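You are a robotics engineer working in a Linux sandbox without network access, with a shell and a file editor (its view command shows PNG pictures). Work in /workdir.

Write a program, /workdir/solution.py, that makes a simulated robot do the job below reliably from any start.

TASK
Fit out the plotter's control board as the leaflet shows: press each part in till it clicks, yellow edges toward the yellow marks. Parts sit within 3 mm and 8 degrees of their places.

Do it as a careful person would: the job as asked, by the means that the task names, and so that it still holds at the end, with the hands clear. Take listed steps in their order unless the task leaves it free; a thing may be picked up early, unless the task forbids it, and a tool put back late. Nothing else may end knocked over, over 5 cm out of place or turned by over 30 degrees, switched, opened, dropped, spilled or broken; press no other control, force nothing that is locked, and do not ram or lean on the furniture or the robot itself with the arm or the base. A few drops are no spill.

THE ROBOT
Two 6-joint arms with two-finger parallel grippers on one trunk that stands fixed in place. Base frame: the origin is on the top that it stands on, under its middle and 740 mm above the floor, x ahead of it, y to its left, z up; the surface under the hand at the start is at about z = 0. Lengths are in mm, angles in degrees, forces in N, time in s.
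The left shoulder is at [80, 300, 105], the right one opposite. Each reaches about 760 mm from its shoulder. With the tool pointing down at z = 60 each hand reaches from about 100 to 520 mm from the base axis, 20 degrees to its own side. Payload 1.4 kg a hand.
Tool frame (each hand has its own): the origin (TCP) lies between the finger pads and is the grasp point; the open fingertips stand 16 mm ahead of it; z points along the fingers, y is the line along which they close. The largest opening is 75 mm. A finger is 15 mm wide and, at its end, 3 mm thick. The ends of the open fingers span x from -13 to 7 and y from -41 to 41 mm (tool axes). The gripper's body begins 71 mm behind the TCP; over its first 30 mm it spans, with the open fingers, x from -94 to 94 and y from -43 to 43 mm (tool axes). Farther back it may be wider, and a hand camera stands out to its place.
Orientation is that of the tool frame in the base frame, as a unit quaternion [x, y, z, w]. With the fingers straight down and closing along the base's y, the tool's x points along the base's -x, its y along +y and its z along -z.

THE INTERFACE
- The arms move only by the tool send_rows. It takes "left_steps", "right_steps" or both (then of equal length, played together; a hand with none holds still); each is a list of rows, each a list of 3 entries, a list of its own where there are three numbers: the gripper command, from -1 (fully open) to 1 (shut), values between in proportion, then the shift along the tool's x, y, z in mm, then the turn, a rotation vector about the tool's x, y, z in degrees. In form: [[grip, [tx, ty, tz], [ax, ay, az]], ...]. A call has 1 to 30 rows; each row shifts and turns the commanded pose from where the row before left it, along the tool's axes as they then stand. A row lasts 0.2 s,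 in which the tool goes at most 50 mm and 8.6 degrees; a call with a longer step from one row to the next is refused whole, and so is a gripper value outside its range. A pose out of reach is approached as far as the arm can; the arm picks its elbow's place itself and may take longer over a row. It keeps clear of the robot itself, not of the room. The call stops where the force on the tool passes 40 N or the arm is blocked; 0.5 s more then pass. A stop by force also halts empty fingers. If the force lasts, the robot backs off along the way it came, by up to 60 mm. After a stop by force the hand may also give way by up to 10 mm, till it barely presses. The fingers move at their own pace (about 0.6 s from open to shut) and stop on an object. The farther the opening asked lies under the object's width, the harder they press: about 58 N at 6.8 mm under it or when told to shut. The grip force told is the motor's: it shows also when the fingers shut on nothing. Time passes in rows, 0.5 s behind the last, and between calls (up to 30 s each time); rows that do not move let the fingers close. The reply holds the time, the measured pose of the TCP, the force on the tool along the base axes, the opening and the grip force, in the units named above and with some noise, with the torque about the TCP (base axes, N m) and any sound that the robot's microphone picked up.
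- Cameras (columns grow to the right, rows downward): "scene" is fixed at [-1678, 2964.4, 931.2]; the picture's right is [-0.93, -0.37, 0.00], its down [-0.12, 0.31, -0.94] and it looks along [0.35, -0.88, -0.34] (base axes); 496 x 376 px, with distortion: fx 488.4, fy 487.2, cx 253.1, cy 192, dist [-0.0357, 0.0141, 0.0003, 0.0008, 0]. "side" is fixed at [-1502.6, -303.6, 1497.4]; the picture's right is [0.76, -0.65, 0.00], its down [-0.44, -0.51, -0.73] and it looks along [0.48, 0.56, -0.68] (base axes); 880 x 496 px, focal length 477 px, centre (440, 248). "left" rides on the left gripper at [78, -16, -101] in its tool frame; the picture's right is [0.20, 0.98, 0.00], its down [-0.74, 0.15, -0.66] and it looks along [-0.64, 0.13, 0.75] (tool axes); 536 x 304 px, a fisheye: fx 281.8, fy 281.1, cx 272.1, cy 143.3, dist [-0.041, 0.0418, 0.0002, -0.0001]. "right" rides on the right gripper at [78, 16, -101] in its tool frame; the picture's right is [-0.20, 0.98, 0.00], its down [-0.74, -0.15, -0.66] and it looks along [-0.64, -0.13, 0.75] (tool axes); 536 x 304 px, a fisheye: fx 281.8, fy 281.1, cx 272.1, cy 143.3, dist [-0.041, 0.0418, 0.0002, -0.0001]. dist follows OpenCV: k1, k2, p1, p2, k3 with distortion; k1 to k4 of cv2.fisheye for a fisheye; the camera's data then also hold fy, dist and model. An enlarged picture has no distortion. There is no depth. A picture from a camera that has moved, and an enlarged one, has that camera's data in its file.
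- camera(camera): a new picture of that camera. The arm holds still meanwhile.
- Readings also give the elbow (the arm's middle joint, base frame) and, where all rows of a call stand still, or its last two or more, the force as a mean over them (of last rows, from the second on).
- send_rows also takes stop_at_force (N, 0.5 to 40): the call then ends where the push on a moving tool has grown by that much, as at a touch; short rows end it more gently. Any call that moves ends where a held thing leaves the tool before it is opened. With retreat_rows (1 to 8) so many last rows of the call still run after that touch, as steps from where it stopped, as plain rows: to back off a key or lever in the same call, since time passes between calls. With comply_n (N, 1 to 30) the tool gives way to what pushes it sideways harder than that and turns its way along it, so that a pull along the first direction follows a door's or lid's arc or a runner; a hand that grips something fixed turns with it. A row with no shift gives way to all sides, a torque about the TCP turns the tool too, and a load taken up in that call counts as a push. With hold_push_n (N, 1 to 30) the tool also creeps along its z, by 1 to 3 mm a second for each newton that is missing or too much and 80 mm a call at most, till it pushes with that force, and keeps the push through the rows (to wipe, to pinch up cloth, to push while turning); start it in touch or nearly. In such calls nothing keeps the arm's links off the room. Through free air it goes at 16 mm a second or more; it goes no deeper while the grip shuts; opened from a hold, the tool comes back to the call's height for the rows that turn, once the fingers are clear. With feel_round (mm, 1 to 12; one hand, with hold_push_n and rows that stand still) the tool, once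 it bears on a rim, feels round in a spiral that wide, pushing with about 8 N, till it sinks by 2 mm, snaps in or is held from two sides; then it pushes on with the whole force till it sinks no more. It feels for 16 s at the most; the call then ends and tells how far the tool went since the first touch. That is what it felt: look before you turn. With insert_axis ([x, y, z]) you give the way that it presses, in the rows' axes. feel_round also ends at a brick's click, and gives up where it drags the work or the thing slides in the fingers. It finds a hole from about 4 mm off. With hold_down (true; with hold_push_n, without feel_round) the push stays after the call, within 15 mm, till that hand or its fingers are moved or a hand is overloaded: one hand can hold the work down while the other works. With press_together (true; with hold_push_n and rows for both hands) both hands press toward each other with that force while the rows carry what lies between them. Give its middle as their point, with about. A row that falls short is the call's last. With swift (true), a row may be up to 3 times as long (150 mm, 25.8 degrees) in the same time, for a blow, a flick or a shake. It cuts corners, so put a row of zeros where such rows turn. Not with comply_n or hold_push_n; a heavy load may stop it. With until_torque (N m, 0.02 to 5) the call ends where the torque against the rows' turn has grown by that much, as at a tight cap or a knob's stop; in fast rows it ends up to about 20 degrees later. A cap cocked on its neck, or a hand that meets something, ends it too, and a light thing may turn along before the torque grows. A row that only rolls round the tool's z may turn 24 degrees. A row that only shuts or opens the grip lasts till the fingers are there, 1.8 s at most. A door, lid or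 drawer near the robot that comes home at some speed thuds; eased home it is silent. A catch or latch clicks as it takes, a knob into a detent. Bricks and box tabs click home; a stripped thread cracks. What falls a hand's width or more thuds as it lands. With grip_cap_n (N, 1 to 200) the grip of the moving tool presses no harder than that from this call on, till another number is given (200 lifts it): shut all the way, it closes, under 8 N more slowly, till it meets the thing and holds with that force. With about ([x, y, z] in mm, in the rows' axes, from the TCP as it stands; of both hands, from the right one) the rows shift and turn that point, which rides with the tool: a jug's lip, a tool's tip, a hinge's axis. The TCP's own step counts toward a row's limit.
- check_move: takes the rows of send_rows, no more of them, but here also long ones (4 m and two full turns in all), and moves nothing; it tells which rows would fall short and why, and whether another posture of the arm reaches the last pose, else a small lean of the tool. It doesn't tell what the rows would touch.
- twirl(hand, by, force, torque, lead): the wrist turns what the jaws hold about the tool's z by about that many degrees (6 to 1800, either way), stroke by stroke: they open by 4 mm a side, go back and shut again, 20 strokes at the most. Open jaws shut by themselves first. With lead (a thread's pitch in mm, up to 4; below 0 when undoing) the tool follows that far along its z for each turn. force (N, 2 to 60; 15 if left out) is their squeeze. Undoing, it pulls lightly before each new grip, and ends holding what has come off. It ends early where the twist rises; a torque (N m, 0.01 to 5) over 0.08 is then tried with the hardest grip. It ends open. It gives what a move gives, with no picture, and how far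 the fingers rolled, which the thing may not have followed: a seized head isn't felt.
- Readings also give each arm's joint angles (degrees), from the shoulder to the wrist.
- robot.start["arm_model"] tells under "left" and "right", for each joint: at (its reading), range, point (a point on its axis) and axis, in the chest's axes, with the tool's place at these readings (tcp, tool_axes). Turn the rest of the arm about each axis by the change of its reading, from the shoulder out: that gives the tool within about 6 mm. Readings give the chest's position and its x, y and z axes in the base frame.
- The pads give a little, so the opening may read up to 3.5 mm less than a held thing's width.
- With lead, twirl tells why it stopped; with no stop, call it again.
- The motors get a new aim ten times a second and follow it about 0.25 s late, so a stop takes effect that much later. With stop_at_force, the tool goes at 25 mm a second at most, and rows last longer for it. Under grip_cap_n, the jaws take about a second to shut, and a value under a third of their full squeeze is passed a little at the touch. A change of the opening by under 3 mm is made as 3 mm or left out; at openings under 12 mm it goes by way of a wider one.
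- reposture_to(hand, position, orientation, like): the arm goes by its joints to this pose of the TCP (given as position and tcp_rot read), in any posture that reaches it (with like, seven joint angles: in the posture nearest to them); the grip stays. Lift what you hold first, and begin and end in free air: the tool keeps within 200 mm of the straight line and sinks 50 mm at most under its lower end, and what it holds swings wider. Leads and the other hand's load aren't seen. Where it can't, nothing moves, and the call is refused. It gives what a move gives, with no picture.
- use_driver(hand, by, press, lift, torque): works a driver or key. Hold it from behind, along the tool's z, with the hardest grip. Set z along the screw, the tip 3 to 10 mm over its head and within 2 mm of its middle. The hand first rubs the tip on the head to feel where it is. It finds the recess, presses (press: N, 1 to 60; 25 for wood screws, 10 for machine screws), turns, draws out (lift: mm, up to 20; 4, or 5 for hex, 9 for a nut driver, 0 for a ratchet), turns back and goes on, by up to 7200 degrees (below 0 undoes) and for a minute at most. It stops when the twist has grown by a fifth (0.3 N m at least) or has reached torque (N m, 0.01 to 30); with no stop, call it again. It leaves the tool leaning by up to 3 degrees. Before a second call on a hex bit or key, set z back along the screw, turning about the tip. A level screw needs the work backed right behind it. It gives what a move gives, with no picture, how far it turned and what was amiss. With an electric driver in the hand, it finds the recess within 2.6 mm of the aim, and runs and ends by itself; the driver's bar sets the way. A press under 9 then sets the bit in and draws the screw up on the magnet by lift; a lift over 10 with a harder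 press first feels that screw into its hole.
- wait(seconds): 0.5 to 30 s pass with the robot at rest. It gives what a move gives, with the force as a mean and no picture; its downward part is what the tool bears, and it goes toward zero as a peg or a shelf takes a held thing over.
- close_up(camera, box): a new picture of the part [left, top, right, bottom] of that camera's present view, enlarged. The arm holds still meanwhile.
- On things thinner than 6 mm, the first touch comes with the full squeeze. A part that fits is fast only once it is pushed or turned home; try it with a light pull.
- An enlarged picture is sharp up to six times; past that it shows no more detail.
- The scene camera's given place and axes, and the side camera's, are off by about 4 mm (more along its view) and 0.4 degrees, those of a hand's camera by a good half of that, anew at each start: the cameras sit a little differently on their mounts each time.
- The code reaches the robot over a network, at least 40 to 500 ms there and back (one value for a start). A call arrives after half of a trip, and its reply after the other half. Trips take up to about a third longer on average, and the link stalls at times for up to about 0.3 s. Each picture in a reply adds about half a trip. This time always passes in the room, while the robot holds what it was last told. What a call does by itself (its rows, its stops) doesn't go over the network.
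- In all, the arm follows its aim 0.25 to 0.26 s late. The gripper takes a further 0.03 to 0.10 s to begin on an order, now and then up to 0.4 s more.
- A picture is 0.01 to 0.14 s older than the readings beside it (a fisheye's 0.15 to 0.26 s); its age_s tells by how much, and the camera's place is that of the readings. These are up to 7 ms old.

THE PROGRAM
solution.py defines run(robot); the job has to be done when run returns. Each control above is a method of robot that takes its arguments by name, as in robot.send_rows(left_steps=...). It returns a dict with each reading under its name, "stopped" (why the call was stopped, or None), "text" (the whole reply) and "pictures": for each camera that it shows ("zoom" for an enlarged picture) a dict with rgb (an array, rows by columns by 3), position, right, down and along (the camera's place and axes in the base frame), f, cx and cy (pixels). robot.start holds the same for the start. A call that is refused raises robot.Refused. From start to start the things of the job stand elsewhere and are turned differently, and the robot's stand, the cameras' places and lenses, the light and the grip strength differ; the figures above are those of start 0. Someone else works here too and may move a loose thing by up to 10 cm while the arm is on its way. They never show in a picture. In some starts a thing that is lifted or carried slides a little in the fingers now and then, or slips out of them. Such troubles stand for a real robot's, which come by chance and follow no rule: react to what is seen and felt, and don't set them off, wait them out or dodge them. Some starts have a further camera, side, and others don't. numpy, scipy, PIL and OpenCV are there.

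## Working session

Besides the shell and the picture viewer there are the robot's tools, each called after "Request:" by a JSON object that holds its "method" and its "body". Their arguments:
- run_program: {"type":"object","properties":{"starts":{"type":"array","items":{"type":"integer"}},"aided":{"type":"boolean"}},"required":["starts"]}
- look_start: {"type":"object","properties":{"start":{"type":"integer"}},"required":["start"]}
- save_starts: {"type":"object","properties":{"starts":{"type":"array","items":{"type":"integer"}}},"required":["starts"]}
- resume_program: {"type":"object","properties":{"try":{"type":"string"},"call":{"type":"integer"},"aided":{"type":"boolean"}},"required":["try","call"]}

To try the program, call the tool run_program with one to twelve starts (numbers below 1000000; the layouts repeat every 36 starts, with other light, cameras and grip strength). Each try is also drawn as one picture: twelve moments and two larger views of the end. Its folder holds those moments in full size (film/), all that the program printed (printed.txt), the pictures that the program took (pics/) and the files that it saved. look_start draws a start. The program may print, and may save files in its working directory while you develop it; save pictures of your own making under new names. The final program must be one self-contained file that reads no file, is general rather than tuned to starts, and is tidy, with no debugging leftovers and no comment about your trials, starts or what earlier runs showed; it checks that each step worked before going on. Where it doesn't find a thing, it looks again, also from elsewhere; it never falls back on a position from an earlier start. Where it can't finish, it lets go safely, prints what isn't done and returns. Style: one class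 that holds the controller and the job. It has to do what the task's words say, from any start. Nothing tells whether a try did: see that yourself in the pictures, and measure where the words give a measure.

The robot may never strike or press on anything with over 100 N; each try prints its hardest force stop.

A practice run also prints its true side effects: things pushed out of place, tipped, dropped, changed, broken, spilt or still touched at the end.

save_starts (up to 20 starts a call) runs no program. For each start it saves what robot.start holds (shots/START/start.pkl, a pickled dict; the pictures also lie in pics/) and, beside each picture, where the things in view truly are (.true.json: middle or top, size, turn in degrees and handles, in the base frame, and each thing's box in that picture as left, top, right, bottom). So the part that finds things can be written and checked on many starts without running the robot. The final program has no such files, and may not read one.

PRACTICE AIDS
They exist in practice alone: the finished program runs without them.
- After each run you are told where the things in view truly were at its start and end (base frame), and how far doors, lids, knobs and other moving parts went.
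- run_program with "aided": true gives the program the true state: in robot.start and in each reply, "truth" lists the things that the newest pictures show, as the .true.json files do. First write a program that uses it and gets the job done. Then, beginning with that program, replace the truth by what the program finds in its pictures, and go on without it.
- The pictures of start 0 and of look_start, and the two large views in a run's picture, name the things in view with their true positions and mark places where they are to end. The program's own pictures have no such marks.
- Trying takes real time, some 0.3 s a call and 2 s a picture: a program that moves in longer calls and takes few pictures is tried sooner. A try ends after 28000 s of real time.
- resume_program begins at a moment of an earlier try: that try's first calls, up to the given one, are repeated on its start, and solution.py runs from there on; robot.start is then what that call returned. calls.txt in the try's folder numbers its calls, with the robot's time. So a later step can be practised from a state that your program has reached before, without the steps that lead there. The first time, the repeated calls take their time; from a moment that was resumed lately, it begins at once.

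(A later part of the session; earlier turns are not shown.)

```bash
cd /workdir; ls src dev runs; wc -l src/*.py
```

```text
dev:
P.pkl
__pycache__
an1.py
an2.py
an3.py
an4.py
an5.py
an6.py
board.pkl
board2.pkl
boardobs.pkl
bundle.py
byname.py
calib.py
colfit.py
colours.py
dv.py
ex.py
fit_controller.pkl
fit_display.pkl
fit_fuse.pkl
fit_knob.pkl
fit_motor.pkl
fit_power.pkl
fit_relay.pkl
fit_stepper.pkl
fitb3.py
fitboard.py
fitboard2.py
fitparts.py
harness.py
holderobs.pkl
kin.py
label.py
labels.pkl
labels2.pkl
main.py
mounts.pkl
parts0.py
parts1.py
rect.py
samples.pkl
search0.py
show.py
survey_sel.py
sv.py
t1.py
t2.py
t3.py
t4.py
t5.py
t6.py
t7.py
t8.py
t9.py
vis0.py

runs:
002_start1
003_start0
004_start0
005_start0
006_start0
007_start1
007_start2
007_start4
007_start5
008_start1
008_start4
008_start5
009_start1
010_start1
010_start3
010_start8
011_start3
011_start8
012_start3
013_start1
014_start1
015_start0
015_start1
015_start10
015_start2
015_start3
015_start4
015_start5
015_start6
015_start7
015_start9
016_start11
016_start12
016_start13
016_start14
016_start15
016_start16
016_start17
016_start18
017_start13
017_start3
018_start13
018_start3

src:
a_geom.py
b_shape.py
build.py
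c_view.py
d_seeing.py
e_things.py
g_search.py
h_grasp.py
looks.txt
m_arm.py
n_look.py
  252 src/a_geom.py
  100 src/b_shape.py
    6 src/build.py
   37 src/c_view.py
  149 src/d_seeing.py
  124 src/e_things.py
  101 src/g_search.py
   64 src/h_grasp.py
  160 src/m_arm.py
  102 src/n_look.py
 1095 total
```

```bash
cd /workdir; cat src/a_geom.py src/b_shape.py src/c_view.py
```

```text
"""Fits the loose parts into the plotter's control board with two arms and their hand cameras.

Lengths are in mm and angles in degrees. Poses are 4 x 4 matrices.
"""
import itertools
from functools import lru_cache
from types import SimpleNamespace as Record

import cv2
import numpy as np
from scipy.optimize import least_squares
from scipy.spatial import ConvexHull
from scipy.spatial.transform import Rotation

# ---------------------------------------------------------------- poses

X, Y, Z = np.eye(3)


def norm(v):
    return np.linalg.norm(v, axis=-1)


def unit(v):
    return v / (norm(v)[..., None] + 1e-12)


def pose(rotation=np.eye(3), position=(0, 0, 0)):
    rotation, position = np.asarray(rotation, float), np.asarray(position, float)
    T = np.zeros(np.broadcast_shapes(rotation.shape[:-2], position.shape[:-1]) + (4, 4))
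    T[..., :3, :3], T[..., :3, 3], T[..., 3, 3] = rotation, position, 1
    return T


def shift(*position):
    return pose(position=position[0] if len(position) == 1 else position)


def turn(axis, angle):
    """Rotation about coordinate axis 0, 1 or 2."""
    a = np.radians(angle)
    i, j = (axis + 1) % 3, (axis + 2) % 3
    T = np.zeros(np.shape(a) + (4, 4))
    T[..., axis, axis] = T[..., 3, 3] = 1
    T[..., i, i] = T[..., j, j] = np.cos(a)
    T[..., j, i], T[..., i, j] = np.sin(a), -np.sin(a)
    return T


def spin(vector):
    return pose(Rotation.from_rotvec(vector, degrees=True).as_matrix())


def twist(T):
    return Rotation.from_matrix(T[..., :3, :3]).as_rotvec(degrees=True)


def inv(T):
    R = np.swapaxes(T[..., :3, :3], -1, -2)
    return pose(R, -(R @ T[..., :3, 3:])[..., 0])


def carry(T, points):
    """Points of a frame, seen from the frame that it stands in."""
    if np.ndim(points) == 1:
        return T[..., :3, :3] @ points + T[..., :3, 3]
    return points @ np.swapaxes(T[..., :3, :3], -1, -2) + T[..., None, :3, 3]


def nudge(T, step, about):
    """T shifted by step[:3] and turned by step[3:] about one of its own points."""
    centre = carry(T, about)
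    return shift(centre + step[:3]) @ spin(step[3:]) @ shift(-centre) @ T


def difference(T, U, about=np.zeros(3)):
    """The step that nudges U to T."""
    return np.concatenate([carry(T, about) - carry(U, about), twist(T @ inv(U))], -1)


def facing(direction):
    """A rotation whose z axis lies along direction."""
    z = unit(np.asarray(direction, float))
    x = unit(np.cross(Y if abs(z[1]) < .99 else X, z))
    return pose(np.array([x, np.cross(z, x), z]).T)


def directions(count):
    k = np.arange(count) + .5
    z, a = 1 - 2 * k / count, k * np.pi * (3 - 5 ** .5)
    return np.c_[np.sqrt(1 - z * z) * np.cos(a), np.sqrt(1 - z * z) * np.sin(a), z]


def grid(*axes):
    return np.stack(np.meshgrid(*axes, indexing='ij'), -1).reshape(-1, len(axes))


# ---------------------------------------------------------------- convex solids

FACES = 12


def solid(corners):
    """The outward planes of the convex hull of some corners."""
    planes = np.unique(ConvexHull(corners).equations.round(5), axis=0)
    return np.resize(planes, (FACES, 4))


def cuboid(low, high):
    return np.resize(np.r_[np.c_[np.eye(3), -np.array(high)], np.c_[-np.eye(3), low]], (FACES, 4))


def placed(T, solids):
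    return solids @ inv(T)


def gap(points, solids):
    """Distance of each point from the nearest solid; never too large, and negative inside."""
    flat = np.reshape(points, (-1, 3)).astype('f4')
    nearest = np.full(len(flat), 999, 'f4')
    for planes in np.asarray(solids, 'f4'):
        np.minimum(nearest, (planes[:, :3] @ flat.T + planes[:, 3:]).max(0), out=nearest)
    return nearest.reshape(np.shape(points)[:-1])


def hidden(eye, points, solids, margin=0.):
    """Which points have a solid between them and the eye."""
    behind = np.zeros(len(points), bool)
    for planes in solids:
        start, rate = planes[:, :3] @ eye + planes[:, 3] - margin, planes[:, :3] @ (points - eye).T + 1e-9
        t = -start[:, None] / rate
        enter, leave = np.where(rate < 0, t, 0).max(0), np.where(rate > 0, t, 1).min(0)
        behind |= np.maximum(enter, 0) < np.minimum(leave, 1)
    return behind


# ---------------------------------------------------------------- the robot

SIDE = {'left': 1, 'right': -1}
OTHER = {'left': 'right', 'right': 'left'}
LOW = np.array([-148., -88, 2, -88, 2, -118])
HIGH = np.array([173., 118, 175, 88, 178, 118])
FLANGE = pose([[0, 0, 1], [0, 1, 0], [-1, 0, 0]], (166.3, 0, -44))
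OPEN = 75.
TIP = 15.6


def arm_model(hand, errors=np.zeros(14)):
    """An arm with given errors: its joints' offsets, the give of three joints under load, and its base's shift and tilt."""
    return Record(hand=hand, side=SIDE[hand], errors=errors,
                  base=shift(errors[9:12] + (60, 300 * SIDE[hand], 105)) @ spin([*errors[12:], 0]))


def misreading(arm, joints):
    """How far the joints truly stand from their readings."""
    lean, fore, pitch = np.moveaxis(np.radians(np.cumsum(joints[..., 1:4], -1) - (0, 107, 90)), -1, 0)
    loads = np.cumsum([1.3 * np.cos(pitch), 4.3 * np.cos(fore), 7.1 * np.sin(lean)], 0)[::-1]
    return arm.errors[:6] + np.moveaxis(loads, 0, -1) * arm.errors[6:9] @ np.eye(6)[1:4]


def links(arm, joints):
    """Frames of the upper arm, forearm, wrist and tool."""
    s, q = arm.side, np.moveaxis(joints + misreading(arm, joints), -1, 0)
    upper = arm.base @ turn(2, -s * q[0]) @ shift(20, 0, 0) @ turn(1, q[1])
    fore = upper @ shift(0, 0, 264) @ turn(1, q[2] - 90)
    wrist = fore @ shift(245, 0, 60) @ turn(1, q[3])
    tool = wrist @ shift(74, 0, 0) @ turn(2, s * (q[4] - 90)) @ turn(0, -s * q[5]) @ FLANGE
    return upper, fore, wrist, tool


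def forward(arm, joints):
    return links(arm, joints)[3]


def backward(arm, T):
    """Joint readings for tool poses; NaN where the arm is too short."""
    s, flange = arm.side, inv(arm.base) @ T @ inv(FLANGE)
    x, y, z = np.moveaxis(flange[..., :3, 3], -1, 0)
    heading = np.degrees(np.arctan2(y, x))
    M = turn(2, -heading) @ flange
    yaw = np.degrees(np.arcsin(np.clip(M[..., 1, 0], -1, 1)))
    pitch = np.arctan2(-M[..., 2, 0], M[..., 0, 0])
    pitch += 2 * np.pi * (pitch < -1.75)
    roll = np.degrees(np.arctan2(-M[..., 1, 2], M[..., 1, 1]))
    r, z = np.hypot(x, y) - 20 - 74 * np.cos(pitch), z + 74 * np.sin(pitch)
    cosine = (264 ** 2 + r * r + z * z - 245 ** 2 - 60 ** 2) / (2 * 264 * np.hypot(r, z))
    lean = np.arctan2(r, z) - np.arccos(np.where(np.abs(cosine) > 1, np.nan, cosine))
    fore = np.arctan2(264 * np.cos(lean) - z, r - 264 * np.sin(lean)) + np.arctan2(60, 245)
    lean, fore, pitch = np.degrees([lean, fore, pitch])
    true = np.stack([-s * heading, lean, fore - lean + 90, pitch - fore, 90 + s * yaw, -s * roll], -1)
    return true - misreading(arm, true - misreading(arm, true - arm.errors[:6]))


def slack(arm, joints):
    """How far the joints are from their limits; negative out of reach."""
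    error = misreading(arm, joints)
    return np.nan_to_num(np.minimum(joints + np.minimum(error, 0) - LOW, HIGH - joints - np.maximum(error, 0)).min(-1), nan=-99)


def jacobian(arm, joints):
    """Tool shift and turn for one degree of each joint."""
    return difference(forward(arm, joints + .01 * np.eye(6)), forward(arm, joints)).T / .01


def paced(arm, start, goal, speed):
    """Rows along a straight line of joint angles, none longer than speed."""
    tools = forward(arm, np.linspace(start, goal, 21))
    steps = inv(tools[:-1]) @ tools[1:]
    count = int(20 * max(norm(steps[:, :3, 3]).max() / speed, norm(twist(steps)).max() / 8)) + 1
    return np.linspace(start, goal, count + 1)[1:]


FINGER = [(15.6, -5, 2.9), (-12, -27.5, 7.8), (-31, -52, 15.8), (-56, -96, 27), (-66, -96, 27)]


def finger_corners(width, sections):
    """Corners of a finger between sections given as z, rear x and thickness."""
    return np.array([(x, width / 2 + y, z) for z, rear, thick in sections for x in (6.8, rear) for y in (0, thick)])


@lru_cache(None)
def gripper_solids(hand, width):
    fingers = [solid(finger_corners(width, FINGER[k:k + 2]) * (1, s, 1)) for k in range(4) for s in (1, -1)]
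    y = -18 * SIDE[hand]
    body = [cuboid((-96, -43, -92), (13, 43, -64)), cuboid((-96, -31, -170), (-13, 31, -92)),
            cuboid((-13, y - 12, -132), (80, y + 12, -110)), cuboid((72, y - 20, -138), (112, y + 20, -96))]
    return np.array(fingers + body)


@lru_cache(None)
def finger_points(width):
    """Points on both fingers, closest together at their ends."""
    z = np.r_[TIP:4:-2, 4:-16:-4, -16:-67:-10]
    rear, thick = (np.interp(-z, [-f[0] for f in FINGER], [f[k] for f in FINGER]) for k in (1, 2))
    points = np.array([(x, width / 2 + y, z[i]) for i in range(len(z))
                       for x in np.linspace(6.8, rear[i], 6) for y in (0, thick[i])])
    return np.r_[points, points * (1, -1, 1)]


@lru_cache(None)
def body_points(hand):
    y = -18 * SIDE[hand]
    return np.r_[grid(np.linspace(-96, 13, 5), (-43, 0, 43), (-64, -92)), grid((-96, -13), (-31, 31), (-115, -150)),
                 grid((20, 50), (y,), (-120,)), grid((72, 112), (y - 20, y + 20), (-96, -138))]


def arm_points(arm, joints):
    """Points along the middle of the arm's links."""
    upper, fore, wrist, tool = links(arm, joints)
    along = np.linspace(0, 1, 6)[:, None]
    return np.concatenate([carry(upper, along * (0, 0, 264)), carry(fore, along * (205, 0, 0) + (40, 0, 60)),
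                           carry(wrist, along[::5] * (74, 0, 0)), carry(tool, np.array([(-44., 0, -125)]))], -2)
# ---------------------------------------------------------------- shapes made of blocks

# Looks of each material after white balance on the bench top: how common it is, the mean of
# (log brightness, red minus blue, green excess) and the six entries of the spread's Cholesky factor.
LOOKS = {
#LOOKS
}
MATERIALS = [*LOOKS, 'metal', 'pins', 'none']
M = Record(**{name: index for index, name in enumerate(MATERIALS)})


def span(middle, size):
    return middle - size / 2, middle + size / 2


def block(material, x, y, z, bevel=0., axis=-1):
    """A box, or a cylinder along the given axis; an extent is two ends or a centred size."""
    return MATERIALS.index(material), [span(0, e) if np.isscalar(e) else e for e in (x, y, z)], bevel, axis


CREASE, FLAT, CURVED = range(3)


def block_edges(low, high, bevel, axis, step):
    """Samples of a block's edges: point, tangent, the two faces' normals, rounding and sort."""
    middle, half, axes = (low + high) / 2, (high - low) / 2 - bevel, np.eye(3)
    flat = half.min() + bevel < .03

    def spaced(length):
        count = int(max(length, 0) / step + .5)
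        return (np.arange(count) + .5) / max(count, 1) * 2 - 1

    if axis >= 0:
        along, u, v, radius = axes[axis], axes[axis - 1], axes[axis - 2], half[axis - 1]
        for a in np.pi * spaced(2 * np.pi * radius):
            out = np.cos(a) * u + np.sin(a) * v
            for s in (1,) if flat else (1, -1):
                yield middle + radius * out + s * half * along, np.cross(along, out), s * along, out, bevel, int(flat)
        for a, s in itertools.product(spaced(2 * half[axis]), (1, -1)):
            yield middle + a * half * along, s * along, u, v, radius + bevel, CURVED
        return
    for k, s, t in itertools.product(range(3), (1, -1), (1, -1)):
        if not (flat and (s if half[k - 1] < half[k - 2] else t) < 0):
            u, v = s * axes[k - 1], t * axes[k - 2]
            for a in spaced(2 * half[k] - .6):
                yield middle + half * (u + v) + a * (half[k] - .3) * axes[k], axes[k], u, v, bevel, int(flat)


def make_shape(blocks, step):
    material, extent, bevel, axis = map(np.array, zip(*blocks))
    low, high = extent[..., 0].astype(float), extent[..., 1].astype(float)
    samples = [(*edge, k) for k in range(len(blocks)) if material[k] != M.pins
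               for edge in block_edges(low[k], high[k], bevel[k], axis[k], step)]
    edges = Record(**dict(zip(('point', 'tangent', 'u', 'v', 'rounding', 'sort', 'block'), map(np.array, zip(*samples)))))
    bulky = (high - low).min(1) > .6
    centre = (low.min(0) + high.max(0)) / 2
    return Record(material=np.append(material, M.none), low=low, high=high, axis=axis, edges=edges, centre=centre,
                  radius=norm(high.max(0) - centre), solids=np.array([*map(cuboid, low[bulky], high[bulky])]),
                  corners=np.concatenate([grid(*e) for e in extent[bulky]]))


def cast(shape, eye, rays, skip=None):
    """For each ray: how far along it the shape is met, which block (-1 for none) and which face."""
    rays = np.where(np.abs(rays) < 1e-6, 1e-6, rays).astype('f4')
    low, high = (shape.low - eye).astype('f4'), (shape.high - eye).astype('f4')
    a, b = low.T[:, None] / rays.T[..., None], high.T[:, None] / rays.T[..., None]
    enter, leave = np.minimum(a, b), np.maximum(a, b)
    for k in np.nonzero(shape.axis >= 0)[0]:
        across = [shape.axis[k] - 1, shape.axis[k] - 2]
        (x, y), (dx, dy), radius = (low + high)[k, across] / 2, rays[:, across].T, (high - low)[k, across[0]] / 2
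        square = dx * dx + dy * dy
        middle, depth = (dx * x + dy * y) / square, radius ** 2 / square - ((dx * y - dy * x) / square) ** 2
        depth = np.sign(depth) * np.sqrt(np.abs(depth))
        enter[across, :, k], leave[across, :, k] = middle - depth, middle + depth
    near, each = enter.max(0), np.arange(len(rays))
    near[(near > leave.min(0)) | (near < 0)] = np.inf
    if skip is not None:
        near[each, skip] = np.inf
    first = near.argmin(1)
    return near[each, first], np.where(np.isfinite(near[each, first]), first, -1), enter[:, each, first].argmax(0)


def outline(shape, eye, wanted=None):
    """The edge samples that show from an eye in the shape's frame, with the materials on both sides."""
    e = shape.edges
    toward = unit(eye - e.point)
    a, b = (e.u * toward).sum(1) > 0, (e.v * toward).sum(1) > 0
    out = np.cross(e.tangent, toward)
    shows = (a | b | (e.sort != CREASE)) & (norm(out) > .15)
    out = unit(out) * np.where(e.sort == CURVED, 1, np.sign((out * (e.u + e.v)).sum(1)))[:, None]
    point = e.point + e.rounding[:, None] * np.where((a & b & (e.sort == CREASE))[:, None], (e.u + e.v) * .5 ** .5, out)
    i = np.nonzero(shows if wanted is None else shows & wanted(point))[0]
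    i = i[cast(shape, eye, point[i] - eye, e.block[i])[0] > 1 - .25 / norm(point[i] - eye)]
    beyond = .35 + .42 * (e.rounding * (e.sort != CURVED))[i, None]
    _, inner, inner_face = cast(shape, eye, point[i] - eye - .35 * out[i])
    _, outer, outer_face = cast(shape, eye, point[i] - eye + beyond * out[i])
    inner, outer = shape.material[inner], shape.material[outer]
    keep = ((inner != outer) | (inner_face != outer_face)) & (inner != M.pins) & (outer != M.pins)
    i = i[keep]
    return Record(index=i, point=point[i], tangent=e.tangent[i], out=out[i], inner=inner[keep], outer=outer[keep])
# ---------------------------------------------------------------- pictures

WIDTH, HEIGHT = 536, 304


def camera_pose(picture):
    axes = np.array([picture['right'], picture['down'], picture['along']]).T
    return pose(Rotation.from_matrix(axes).as_matrix(), picture['position'])


def lens_of(picture):
    return Record(focal=np.array([picture['f'], picture.get('fy', picture['f'])]), bend=picture.get('dist'),
                  centre=np.array([picture['cx'], picture['cy']]) - .5, size=np.array(picture['rgb'].shape[1::-1]))


def pixels(lens, points):
    """Where points given in the camera's frame fall in the picture."""
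    if lens.bend is None:
        return lens.focal * points[..., :2] / np.maximum(points[..., 2:], 1) + lens.centre
    out = norm(points[..., :2]) + 1e-9
    angle = np.arctan2(out, points[..., 2])
    bent = angle * (1 + angle ** 2 * np.polyval(lens.bend[::-1], angle ** 2))
    return lens.focal * (bent / out)[..., None] * points[..., :2] + lens.centre


def project(view, points):
    return pixels(view.lens, carry(inv(view.eye), points))


def within(lens, uv, border=0):
    return ((uv >= border) & (uv <= lens.size - 1 - border)).all(-1)


def sample(image, uv):
    """The picture's values at pixels given as rows by columns by 2."""
    uv = uv.astype('f4')
    return cv2.remap(image, uv[..., 0], uv[..., 1], cv2.INTER_LINEAR, borderMode=cv2.BORDER_REPLICATE)
```

```bash
cd /workdir; cat src/d_seeing.py src/e_things.py src/looks.txt
```

```text
# ---------------------------------------------------------------- colours and edges

BENCH = np.array([100., 132, 156])


def bench_colour(pictures):
    """The usual colour of the blue bench top in some pictures of one camera."""
    rgb = np.concatenate([picture[::3, ::3].reshape(-1, 3) for picture in pictures]).astype(float)
    red, green, blue = rgb.T
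    return np.median(rgb[(blue > 1.25 * red) & (green > 1.1 * red) & (blue > green) & (green > 70)], 0)


def tones(rgb):
    red, green, blue = np.moveaxis(rgb + 8, -1, 0)
    total = red + green + blue
    return np.stack([np.log(total / 3), (red - blue) / total, (2 * green - red - blue) / total], -1)


@lru_cache(None)
def colour_table():
    """For each colour and material, how far the colour speaks for that material (-1 to 1)."""
    tone = tones(grid(*[(np.arange(64) + .5) ** 2 / 64 ** 2 * 290] * 3))
    density = []
    for look in LOOKS.values():
        spread = np.zeros((3, 3))
        spread[np.tril_indices(3)] = look[4:]
        distance = (((tone - look[1:4]) @ np.linalg.inv(spread).T) ** 2).sum(1)
        density.append((1 + distance / 12) ** -7.5 / np.diag(spread).prod())
    density, common = np.array(density, 'f4').T, np.array([look[0] for look in LOOKS.values()], 'f4')
    others = (density @ common)[:, None] - density * common + .5
    return np.c_[(density - others) / (density + others), np.zeros((len(tone), 3), 'f4')].T.copy()


def evidence(view, material, blur=0.):
    """A map of how far each pixel speaks for a material."""
    if 'colour' not in view.cache:
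        level = np.minimum(np.sqrt(cv2.GaussianBlur(view.rgb * view.gain.astype('f4'), (0, 0), .7) / 290) * 64, 63).astype(int)
        view.cache['colour'] = level @ (4096, 64, 1)
    if (material, blur) not in view.cache:
        sharp = colour_table()[material][view.cache['colour']]
        view.cache[material, blur] = cv2.GaussianBlur(sharp, (0, 0), blur) if blur else sharp
    return view.cache[material, blur]


def contrast(view, blur):
    """The picture in channels whose steps count alike as edges."""
    if blur not in view.cache:
        mix = np.float32([[.4, .5, .1], [1.4, -1.4, 0], [.7, .7, -1.4]])
        view.cache[blur] = cv2.GaussianBlur(np.sqrt(view.rgb.astype('f4') + 6) @ mix.T, (0, 0), blur)
    return view.cache[blur]


def shows(view, points, border=3, margin=.7):
    """Which points lie in the picture with nothing of the robot or other known things before them."""
    local = carry(inv(view.eye), points)
    seen = (local[:, 2] > 20) & within(view.lens, pixels(view.lens, local), border)
    seen[seen] = ~hidden(view.eye[:3, 3], points[seen], view.blockers, margin)
    return seen


def find_edges(view, points, tangents, reach):
    """For points on expected edges: the offset in pixels to the nearest clear edge, its weight,
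    and how the offset changes as the point moves."""
    uv = project(view, points)
    along = unit(project(view, points + .1 * tangents) - uv)
    normal, step = along[:, ::-1] * (-1, 1), max(.7, reach / 8)
    offsets = np.arange(-14, 15) * step
    line, image = uv[:, None] + offsets[:, None] * normal[:, None], contrast(view, 1. if step < 1.5 else 2.)
    profile = sum(sample(image, line + s * (2 * step + 1) * along[:, None]) for s in (-1, 0, 1)) / 3
    slope = norm(profile[:, 2:] - profile[:, :-2]) / (2 * step) ** .5
    before, here, after = slope[:, :-2], slope[:, 1:-1], slope[:, 2:]
    offsets = offsets[2:-2] + step * np.clip((after - before) / (4 * here - 2 * after - 2 * before + 1e-6), -.5, .5)
    strength = ((here >= before) & (here > after)) * here ** 2 / (here ** 2 + .35 ** 2)
    best = np.arange(len(uv)), (strength * np.exp(-.5 * (offsets / reach) ** 2)).argmax(1)
    rate = ((project(view, points[:, None] + .1 * np.eye(3)) - uv[:, None]) * normal[:, None]).sum(2) / .1
    return offsets[best], strength[best], rate


def seen_outline(shape, T, view):
    if hasattr(shape, 'lines'):
        return shape.lines
    return outline(shape, carry(inv(T), view.eye[:3, 3]), lambda points: shows(view, carry(T, points)))


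def belief(T, shift_error, turn_error):
    """A pose with the inverse covariance of its error, as a nudge about the shape's centre."""
    return Record(T=T, weight=np.diag(np.r_[np.ones(3) * shift_error, np.ones(3) * turn_error] ** -2.), fit=0., count=0)


def loosened(known, shift_error, turn_error):
    spread = np.linalg.inv(known.weight) + np.linalg.inv(belief(known.T, shift_error, turn_error).weight)
    return Record(**{**vars(known), 'weight': np.linalg.inv(spread)})


def refine(shape, views, prior, start=None, reaches=(16, 10, 6, 4, 3, 2)):
    """Fits a shape's pose to the edges in some views. The result's fit is the share of edges that were found."""
    T = prior.T if start is None else start
    for reach in reaches:
        rows = []
        for view in views:
            lines = seen_outline(shape, T, view)
            if len(lines.index) > 5:
                points = carry(T, lines.point)
                offset, strength, rate = find_edges(view, points, lines.tangent @ T[:3, :3].T, reach)
                turning = np.radians(np.cross(points - carry(T, shape.centre), rate))
                rows.append(np.c_[offset, strength, np.where(lines.inner == lines.outer, .4, 1), rate, turning])
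        if not rows:
            return Record(T=T, weight=prior.weight, fit=0., count=0)
        rows = np.concatenate(rows)
        (offset, strength, trust), J = rows[:, :3].T, rows[:, 3:]
        drift, step = difference(prior.T, T, shape.centre), np.zeros(6)
        for _ in range(5):
            w = strength * trust / (1 + ((offset - J @ step) / (.4 * reach)) ** 2) ** 2 / reach ** 2
            weight = (J.T * w) @ J + prior.weight
            step = np.linalg.solve(weight, (J.T * w) @ offset + prior.weight @ drift)
        T = nudge(T, step, shape.centre)
    fit = np.average(strength * np.exp(-.5 * ((offset - J @ step) / 1.5) ** 2), weights=trust)
    return Record(T=T, weight=weight, fit=float(fit), count=len(offset))


def swarm(points, materials, signs, views, T, spreads, random, about=np.zeros(3), size=1500, rounds=7):
    """Searches round T for the pose at which tinted points fall on their colours."""
    mean, spread, best = np.zeros(6), np.diag(np.square(spreads)), None
    for _ in range(rounds):
        steps = mean + random.normal(size=(size, 6)) @ np.linalg.cholesky(spread + 1e-6 * np.eye(6)).T
        poses = pose(position=carry(T, about) + steps[:, :3]) @ spin(steps[:, 3:]) @ pose(T[:3, :3]) @ shift(-about)
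        score = np.zeros(size)
        for view in views:
            uv = pixels(view.lens, carry(inv(view.eye) @ poses, points).astype('f4'))
            seen = in_sight(view, uv)
            for material in np.unique(materials):
                pick = materials == material
                score += (sample(evidence(view, material, 1.5), uv[:, pick]) * seen[:, pick]) @ signs[pick]
        elite = steps[np.argsort(-score)[:size // 30]]
        if best is None or score.max() > best[0]:
            best = score.max(), poses[score.argmax()]
        mean, spread = elite[:10].mean(0), 1.2 * np.cov(elite.T)
    return best[1], best[0] / np.abs(signs).sum()


def in_sight(view, uv):
    """1 at the pixels that lie in the picture and are not filled by the hand's own fingers, else 0."""
    if 'clear' not in view.cache:
        view.cache['clear'] = np.pad(np.ones(view.lens.size[::-1] - 2, 'f4'), 1)
        for a, s in itertools.product(range(len(FINGER) - 1), (1, -1)):
            corners = finger_corners(view.width, FINGER[a:a + 2]) * (1, s, 1)
            hull = cv2.convexHull(project(view, carry(view.tool, corners)).clip(-5000, 5000).astype('i4'))
            cv2.fillConvexPoly(view.cache['clear'], hull, 0)
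    return sample(view.cache['clear'], uv)
# ---------------------------------------------------------------- the things of the job

BOARD_TOP = 16.6
SOCKET_TOP = 9.3
KINDS = {  # main colour, height of the shoulder that rests on the socket, the socket's colour, size and slots
    'controller': ('blue', 6.2, 'black', (41, 20.6), [(0, s * 7.62, 37.1, 1.56) for s in (1, -1)]),
    'display': ('white', 6.2, 'black', (23.2, 30.3), [(0, s * 12.5, 19.3, 1.56) for s in (1, -1)]),
    'stepper': ('red', 6.2, 'black', (18, 23.15), [(s * 6.35, 0, 1.56, 19.2) for s in (1, -1)]),
    'fuse': ('purple', 6.4, 'black', (18.6, 5.1), [(s * 4.6, 0, 5.7, 1.3) for s in (1, -1)]),
    'relay': ('grey', 7, 'black', (10.4, 18.1), [(0, s * 6.5, 6.5, 1.3) for s in (1, -1)]),
    'motor plug': ('green', 7.9, 'green', (24.3, 11.2), [(0, 0, 20.4, 7.2)]),
    'power plug': ('orange', 7.9, 'orange', (14.9, 11.2), [(0, 0, 10.8, 7.2)]),
    'knob': ('black', 0, 'metal', (14, 14), [])}
KINDS = {kind: Record(**dict(zip(('colour', 'shoulder', 'socket', 'size', 'slots'), row))) for kind, row in KINDS.items()}
UNMARKED = ('fuse', 'knob')

# The leaflet's steps: which part goes where on the board.
STEPS = [('controller', -66, -42), ('display', 12, -42), ('stepper', -80, 6), ('stepper', -35, 6), ('stepper', 10, 6),
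         ('fuse', 50, 6), ('relay', 90, 6), ('motor plug', -80, 52), ('motor plug', -35, 52), ('motor plug', 10, 52),
         ('power plug', 66, 52), ('knob', 80, -42)]
NESTS = [[('stepper', -60, 30), ('controller', 35, 30), ('fuse', -60, -30), ('stepper', -10, -30), ('stepper', 40, -30)],
         [('display', -52, 30), ('relay', 10, 30), ('motor plug', 60, 30), ('motor plug', -60, -30),
          ('power plug', -5, -30), ('motor plug', 50, -30)]]


def pin_rows(kind):
    """A module's two headers and their pins."""
    blocks = []
    for x, y, width, depth in KINDS[kind].slots:
        blocks += [block('black', span(x, width + 1), span(y, depth + 1), (6.2, 8.5), .2),
                   block('pins', span(x, width - .85), span(y, depth - .85), (0, 6.2))]
    return blocks


def plug(colour, width, ways):
    blocks = [block(colour, width, 12.7, (7.9, 23.7), .6), block(colour, width - 2.35, 6.5, (0, 8.5), .3),
              block('yellow', width - 1.65, (-6.75, -2.7), (19.6, 23.8), .2)]
    for x in (np.arange(ways) - (ways - 1) / 2) * 5:
        blocks += [block('black', span(x, 3.2), (-.05, 3.95), (23.7, 23.72)),
                   block('metal', span(x, 3.4), (-6.65, -6.35), span(14.55, 3.4), 0, 1)]
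    return blocks


@lru_cache(None)
def part_shape(kind):
    """A part's frame has its origin under its middle, z up and the yellow edge toward -y."""
    return make_shape({
        'controller': [block('blue', 43.2, 18, (8.5, 10.1), .15), block('metal', (-5.95, 13.85), 11.5, (10.1, 17.7), .4),
                       block('metal', (-21.75, -14.5), 7.35, (10.1, 13.2), .7),
                       block('yellow', 26, (-9.55, -6.2), (9.7, 12), .3), *pin_rows('controller')],
        'display': [block('white', 38, 29, (8.5, 9.8), .15), block('white', 35.65, 19.85, (9.8, 16.5), .4),
                    block('black', 30.95, 15.05, (16.5, 16.52)), block('yellow', 24, (-14.85, -10.05), (9.7, 11.9), .3),
                    *pin_rows('display')],
        'stepper': [block('red', 15.25, 20.3, (8.5, 10.25), .15), block('metal', 10.6, (-4.5, 7.7), (13.8, 25.3)),
                    block('red', 10.6, (-4.5, 7.7), (10.25, 13.8)), block('yellow', 9, (-10.15, -5.7), (10.2, 15.05), .3),
                    *pin_rows('stepper')],
        'fuse': [block('purple', 18.4, 3.9, (6.4, 17.5), .3), block('purple', 18.7, 5.3, (17.5, 19.2), .3),
                 *(block('metal', span(x, 5.4), .7, (0, 6.4)) for x in (4.6, -4.6))],
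        'relay': [block('grey', 15.65, 22.15, (7, 32), .7), block('yellow', 15, (-11.25, -6.2), (25.8, 32.2), .2),
                  *(block('metal', 6, span(y, .8), (0, 7)) for y in (6.5, -6.5))],
        'motor plug': plug('green', 22, 4),
        'power plug': plug('orange', 12.4, 2),
        'knob': [block('black', 19, 19, (0, 17.5), .4, 2)]}[kind], .8)


def socket(kind, x, y, material, wall, top):
    (width, depth), slots = KINDS[kind].size, KINDS[kind].slots
    return [block(material, span(x, width + 2 * wall), span(y, depth + 2 * wall), (0, top)),
            *(block('metal', span(x + a, w), span(y + b, d), span(top, .02)) for a, b, w, d in slots)]


@lru_cache(None)
def board_shape():
    """The board's frame has y away from the yellow marks and z = 0 on its top."""
    blocks = [block('pcb', 225, 150, (-1.6, 0)), block('metal', 250, 170, (-BOARD_TOP, -13.4), .8),
              block('metal', 293.8, 23.6, (-BOARD_TOP, -14.7), .3)]
    for kind, x, y in STEPS:
        blocks += socket(kind, x, y, KINDS[kind].socket, 0, 7.7 if kind == 'knob' else SOCKET_TOP)
        if kind == 'knob':
            blocks.append(block('metal', span(x, 5.8), span(y, 5.8), (7.7, 18.9), 0, 2))
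        if kind not in UNMARKED:
            width, depth = KINDS[kind].size
            blocks.append(block('yellow', span(x, width + .4), span(y - depth / 2 - 3.4, 5.3), (0, .01)))
    for s, x in ((1, 100.1), (-1, -103)):
        blocks += [block('black', span(x, 6.9), span(36, 6.9), (0, 9), 0, 2),
                   block('metal', span(s * 137.2, 7.9), 7.9, (-14.7, -11.3), .4, 2),
                   *(block('metal', span(s * 106.1, 4.4), span(y, 4.4), (-13.4, 2.05), 0, 2) for y in (69.1, -69.1))]
    return make_shape(blocks, 2.)


@lru_cache(None)
def holder_shape(number):
    nests = [part for kind, x, y in NESTS[number] for part in socket(kind, x, y, 'pink', 2.5, 15.3)]
    return make_shape([block('pink', 176, 120, (0, 5), .5), *nests], 2.)


def seat_of(kind, x, y):
    """A fitted part's pose in the board's frame."""
    return shift(x, y, SOCKET_TOP - KINDS[kind].shoulder)


def top_tints(shape, main):
    """Points for a search by colour: on a flat thing's top, round it, and on its coloured blocks."""
    low, high = shape.low[0], shape.high[0]
    xs, ys, z = np.linspace(low[0] + 4, high[0] - 4, 9), np.linspace(low[1] + 4, high[1] - 4, 7), high[2:]
    inside = grid(xs, ys, z)
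    inside = inside[shape.material[cast(shape, 5000 * Z, inside - 5000 * Z)[1]] == main]
    ring = np.r_[grid(xs, (low[1] - 6, high[1] + 6), z), grid((low[0] - 6, high[0] + 6), ys, z)]
    marked = np.isin(shape.material[:-1], (M.yellow, M.black, M.orange))
    marks = np.c_[(shape.low + shape.high)[marked, :2] / 2, shape.high[marked, 2]]
    return (np.r_[inside, ring, marks], np.r_[[main] * (len(inside) + len(ring)), shape.material[:-1][marked]],
            np.repeat([1, -1, 1.5], [len(inside), len(ring), len(marks)]))


def finger_outline(width, camera):
    """The edges of both open fingertips that stand out for the hand's own camera."""
    ends = np.array([((6.6, 3.37, 12.8), (6.6, 7.77, -12)), ((6.6, 7.77, -12), (6.6, 13.5, -25.7)),
                     ((6.6, 0, 14.8), (6.6, 1, 14.8)), ((6.6, 1.5, 15.56), (6.6, 2.2, 15.56)),
                     ((6.6, 0, 14.8), (-4.9, 0, 14.8)), ((-4.9, 0, 14.8), (-26.2, 0, -11.2))])
    a, b = np.repeat(ends + (0, width / 2, 0), 8, 0).swapaxes(0, 1)
    point, tangent = a + (b - a) * np.tile(np.linspace(.15, .85, 8), len(ends))[:, None], unit(b - a)
    index = np.arange(2 * len(point))
    return Record(centre=camera, lines=Record(index=index, point=np.r_[point, point * (1, -1, 1)],
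                                              tangent=np.r_[tangent, tangent * (1, -1, 1)], inner=index, outer=index + 1))
    'table': (.4, 5.02, -.131, .018, .212, -.006, .019, -.002, .001, .011),
    'pink': (.08, 5.38, .123, -.146, .21, -.011, .027, .01, -.016, .015),
    'pcb': (.1, 4.63, -.032, .263, .347, .016, .039, -.084, -.039, .049),
    'yellow': (.03, 5.16, .34, .204, .287, -.02, .08, .006, .039, .029),
    'white': (.05, 5.46, .058, .022, .286, -.018, .023, -.008, .004, .01),
    'grey': (.05, 4.97, .014, .015, .371, .016, .025, -.002, .003, .01),
    'black': (.1, 4.26, .045, .014, .319, .001, .04, -.003, .005, .019),
    'green': (.03, 4.69, .008, .499, .41, -.009, .051, -.05, -.018, .057),
    'orange': (.02, 4.78, .458, -.066, .433, -.06, .059, -.001, .005, .032),
    'red': (.02, 4.74, .367, -.311, .351, -.096, .1, .08, -.078, .025),
    'purple': (.02, 5.04, -.026, -.364, .17, 0, .014, .001, .002, .022),
    'blue': (.02, 4.87, -.213, -.068, .282, .07, .065, .018, .015, .012),
```

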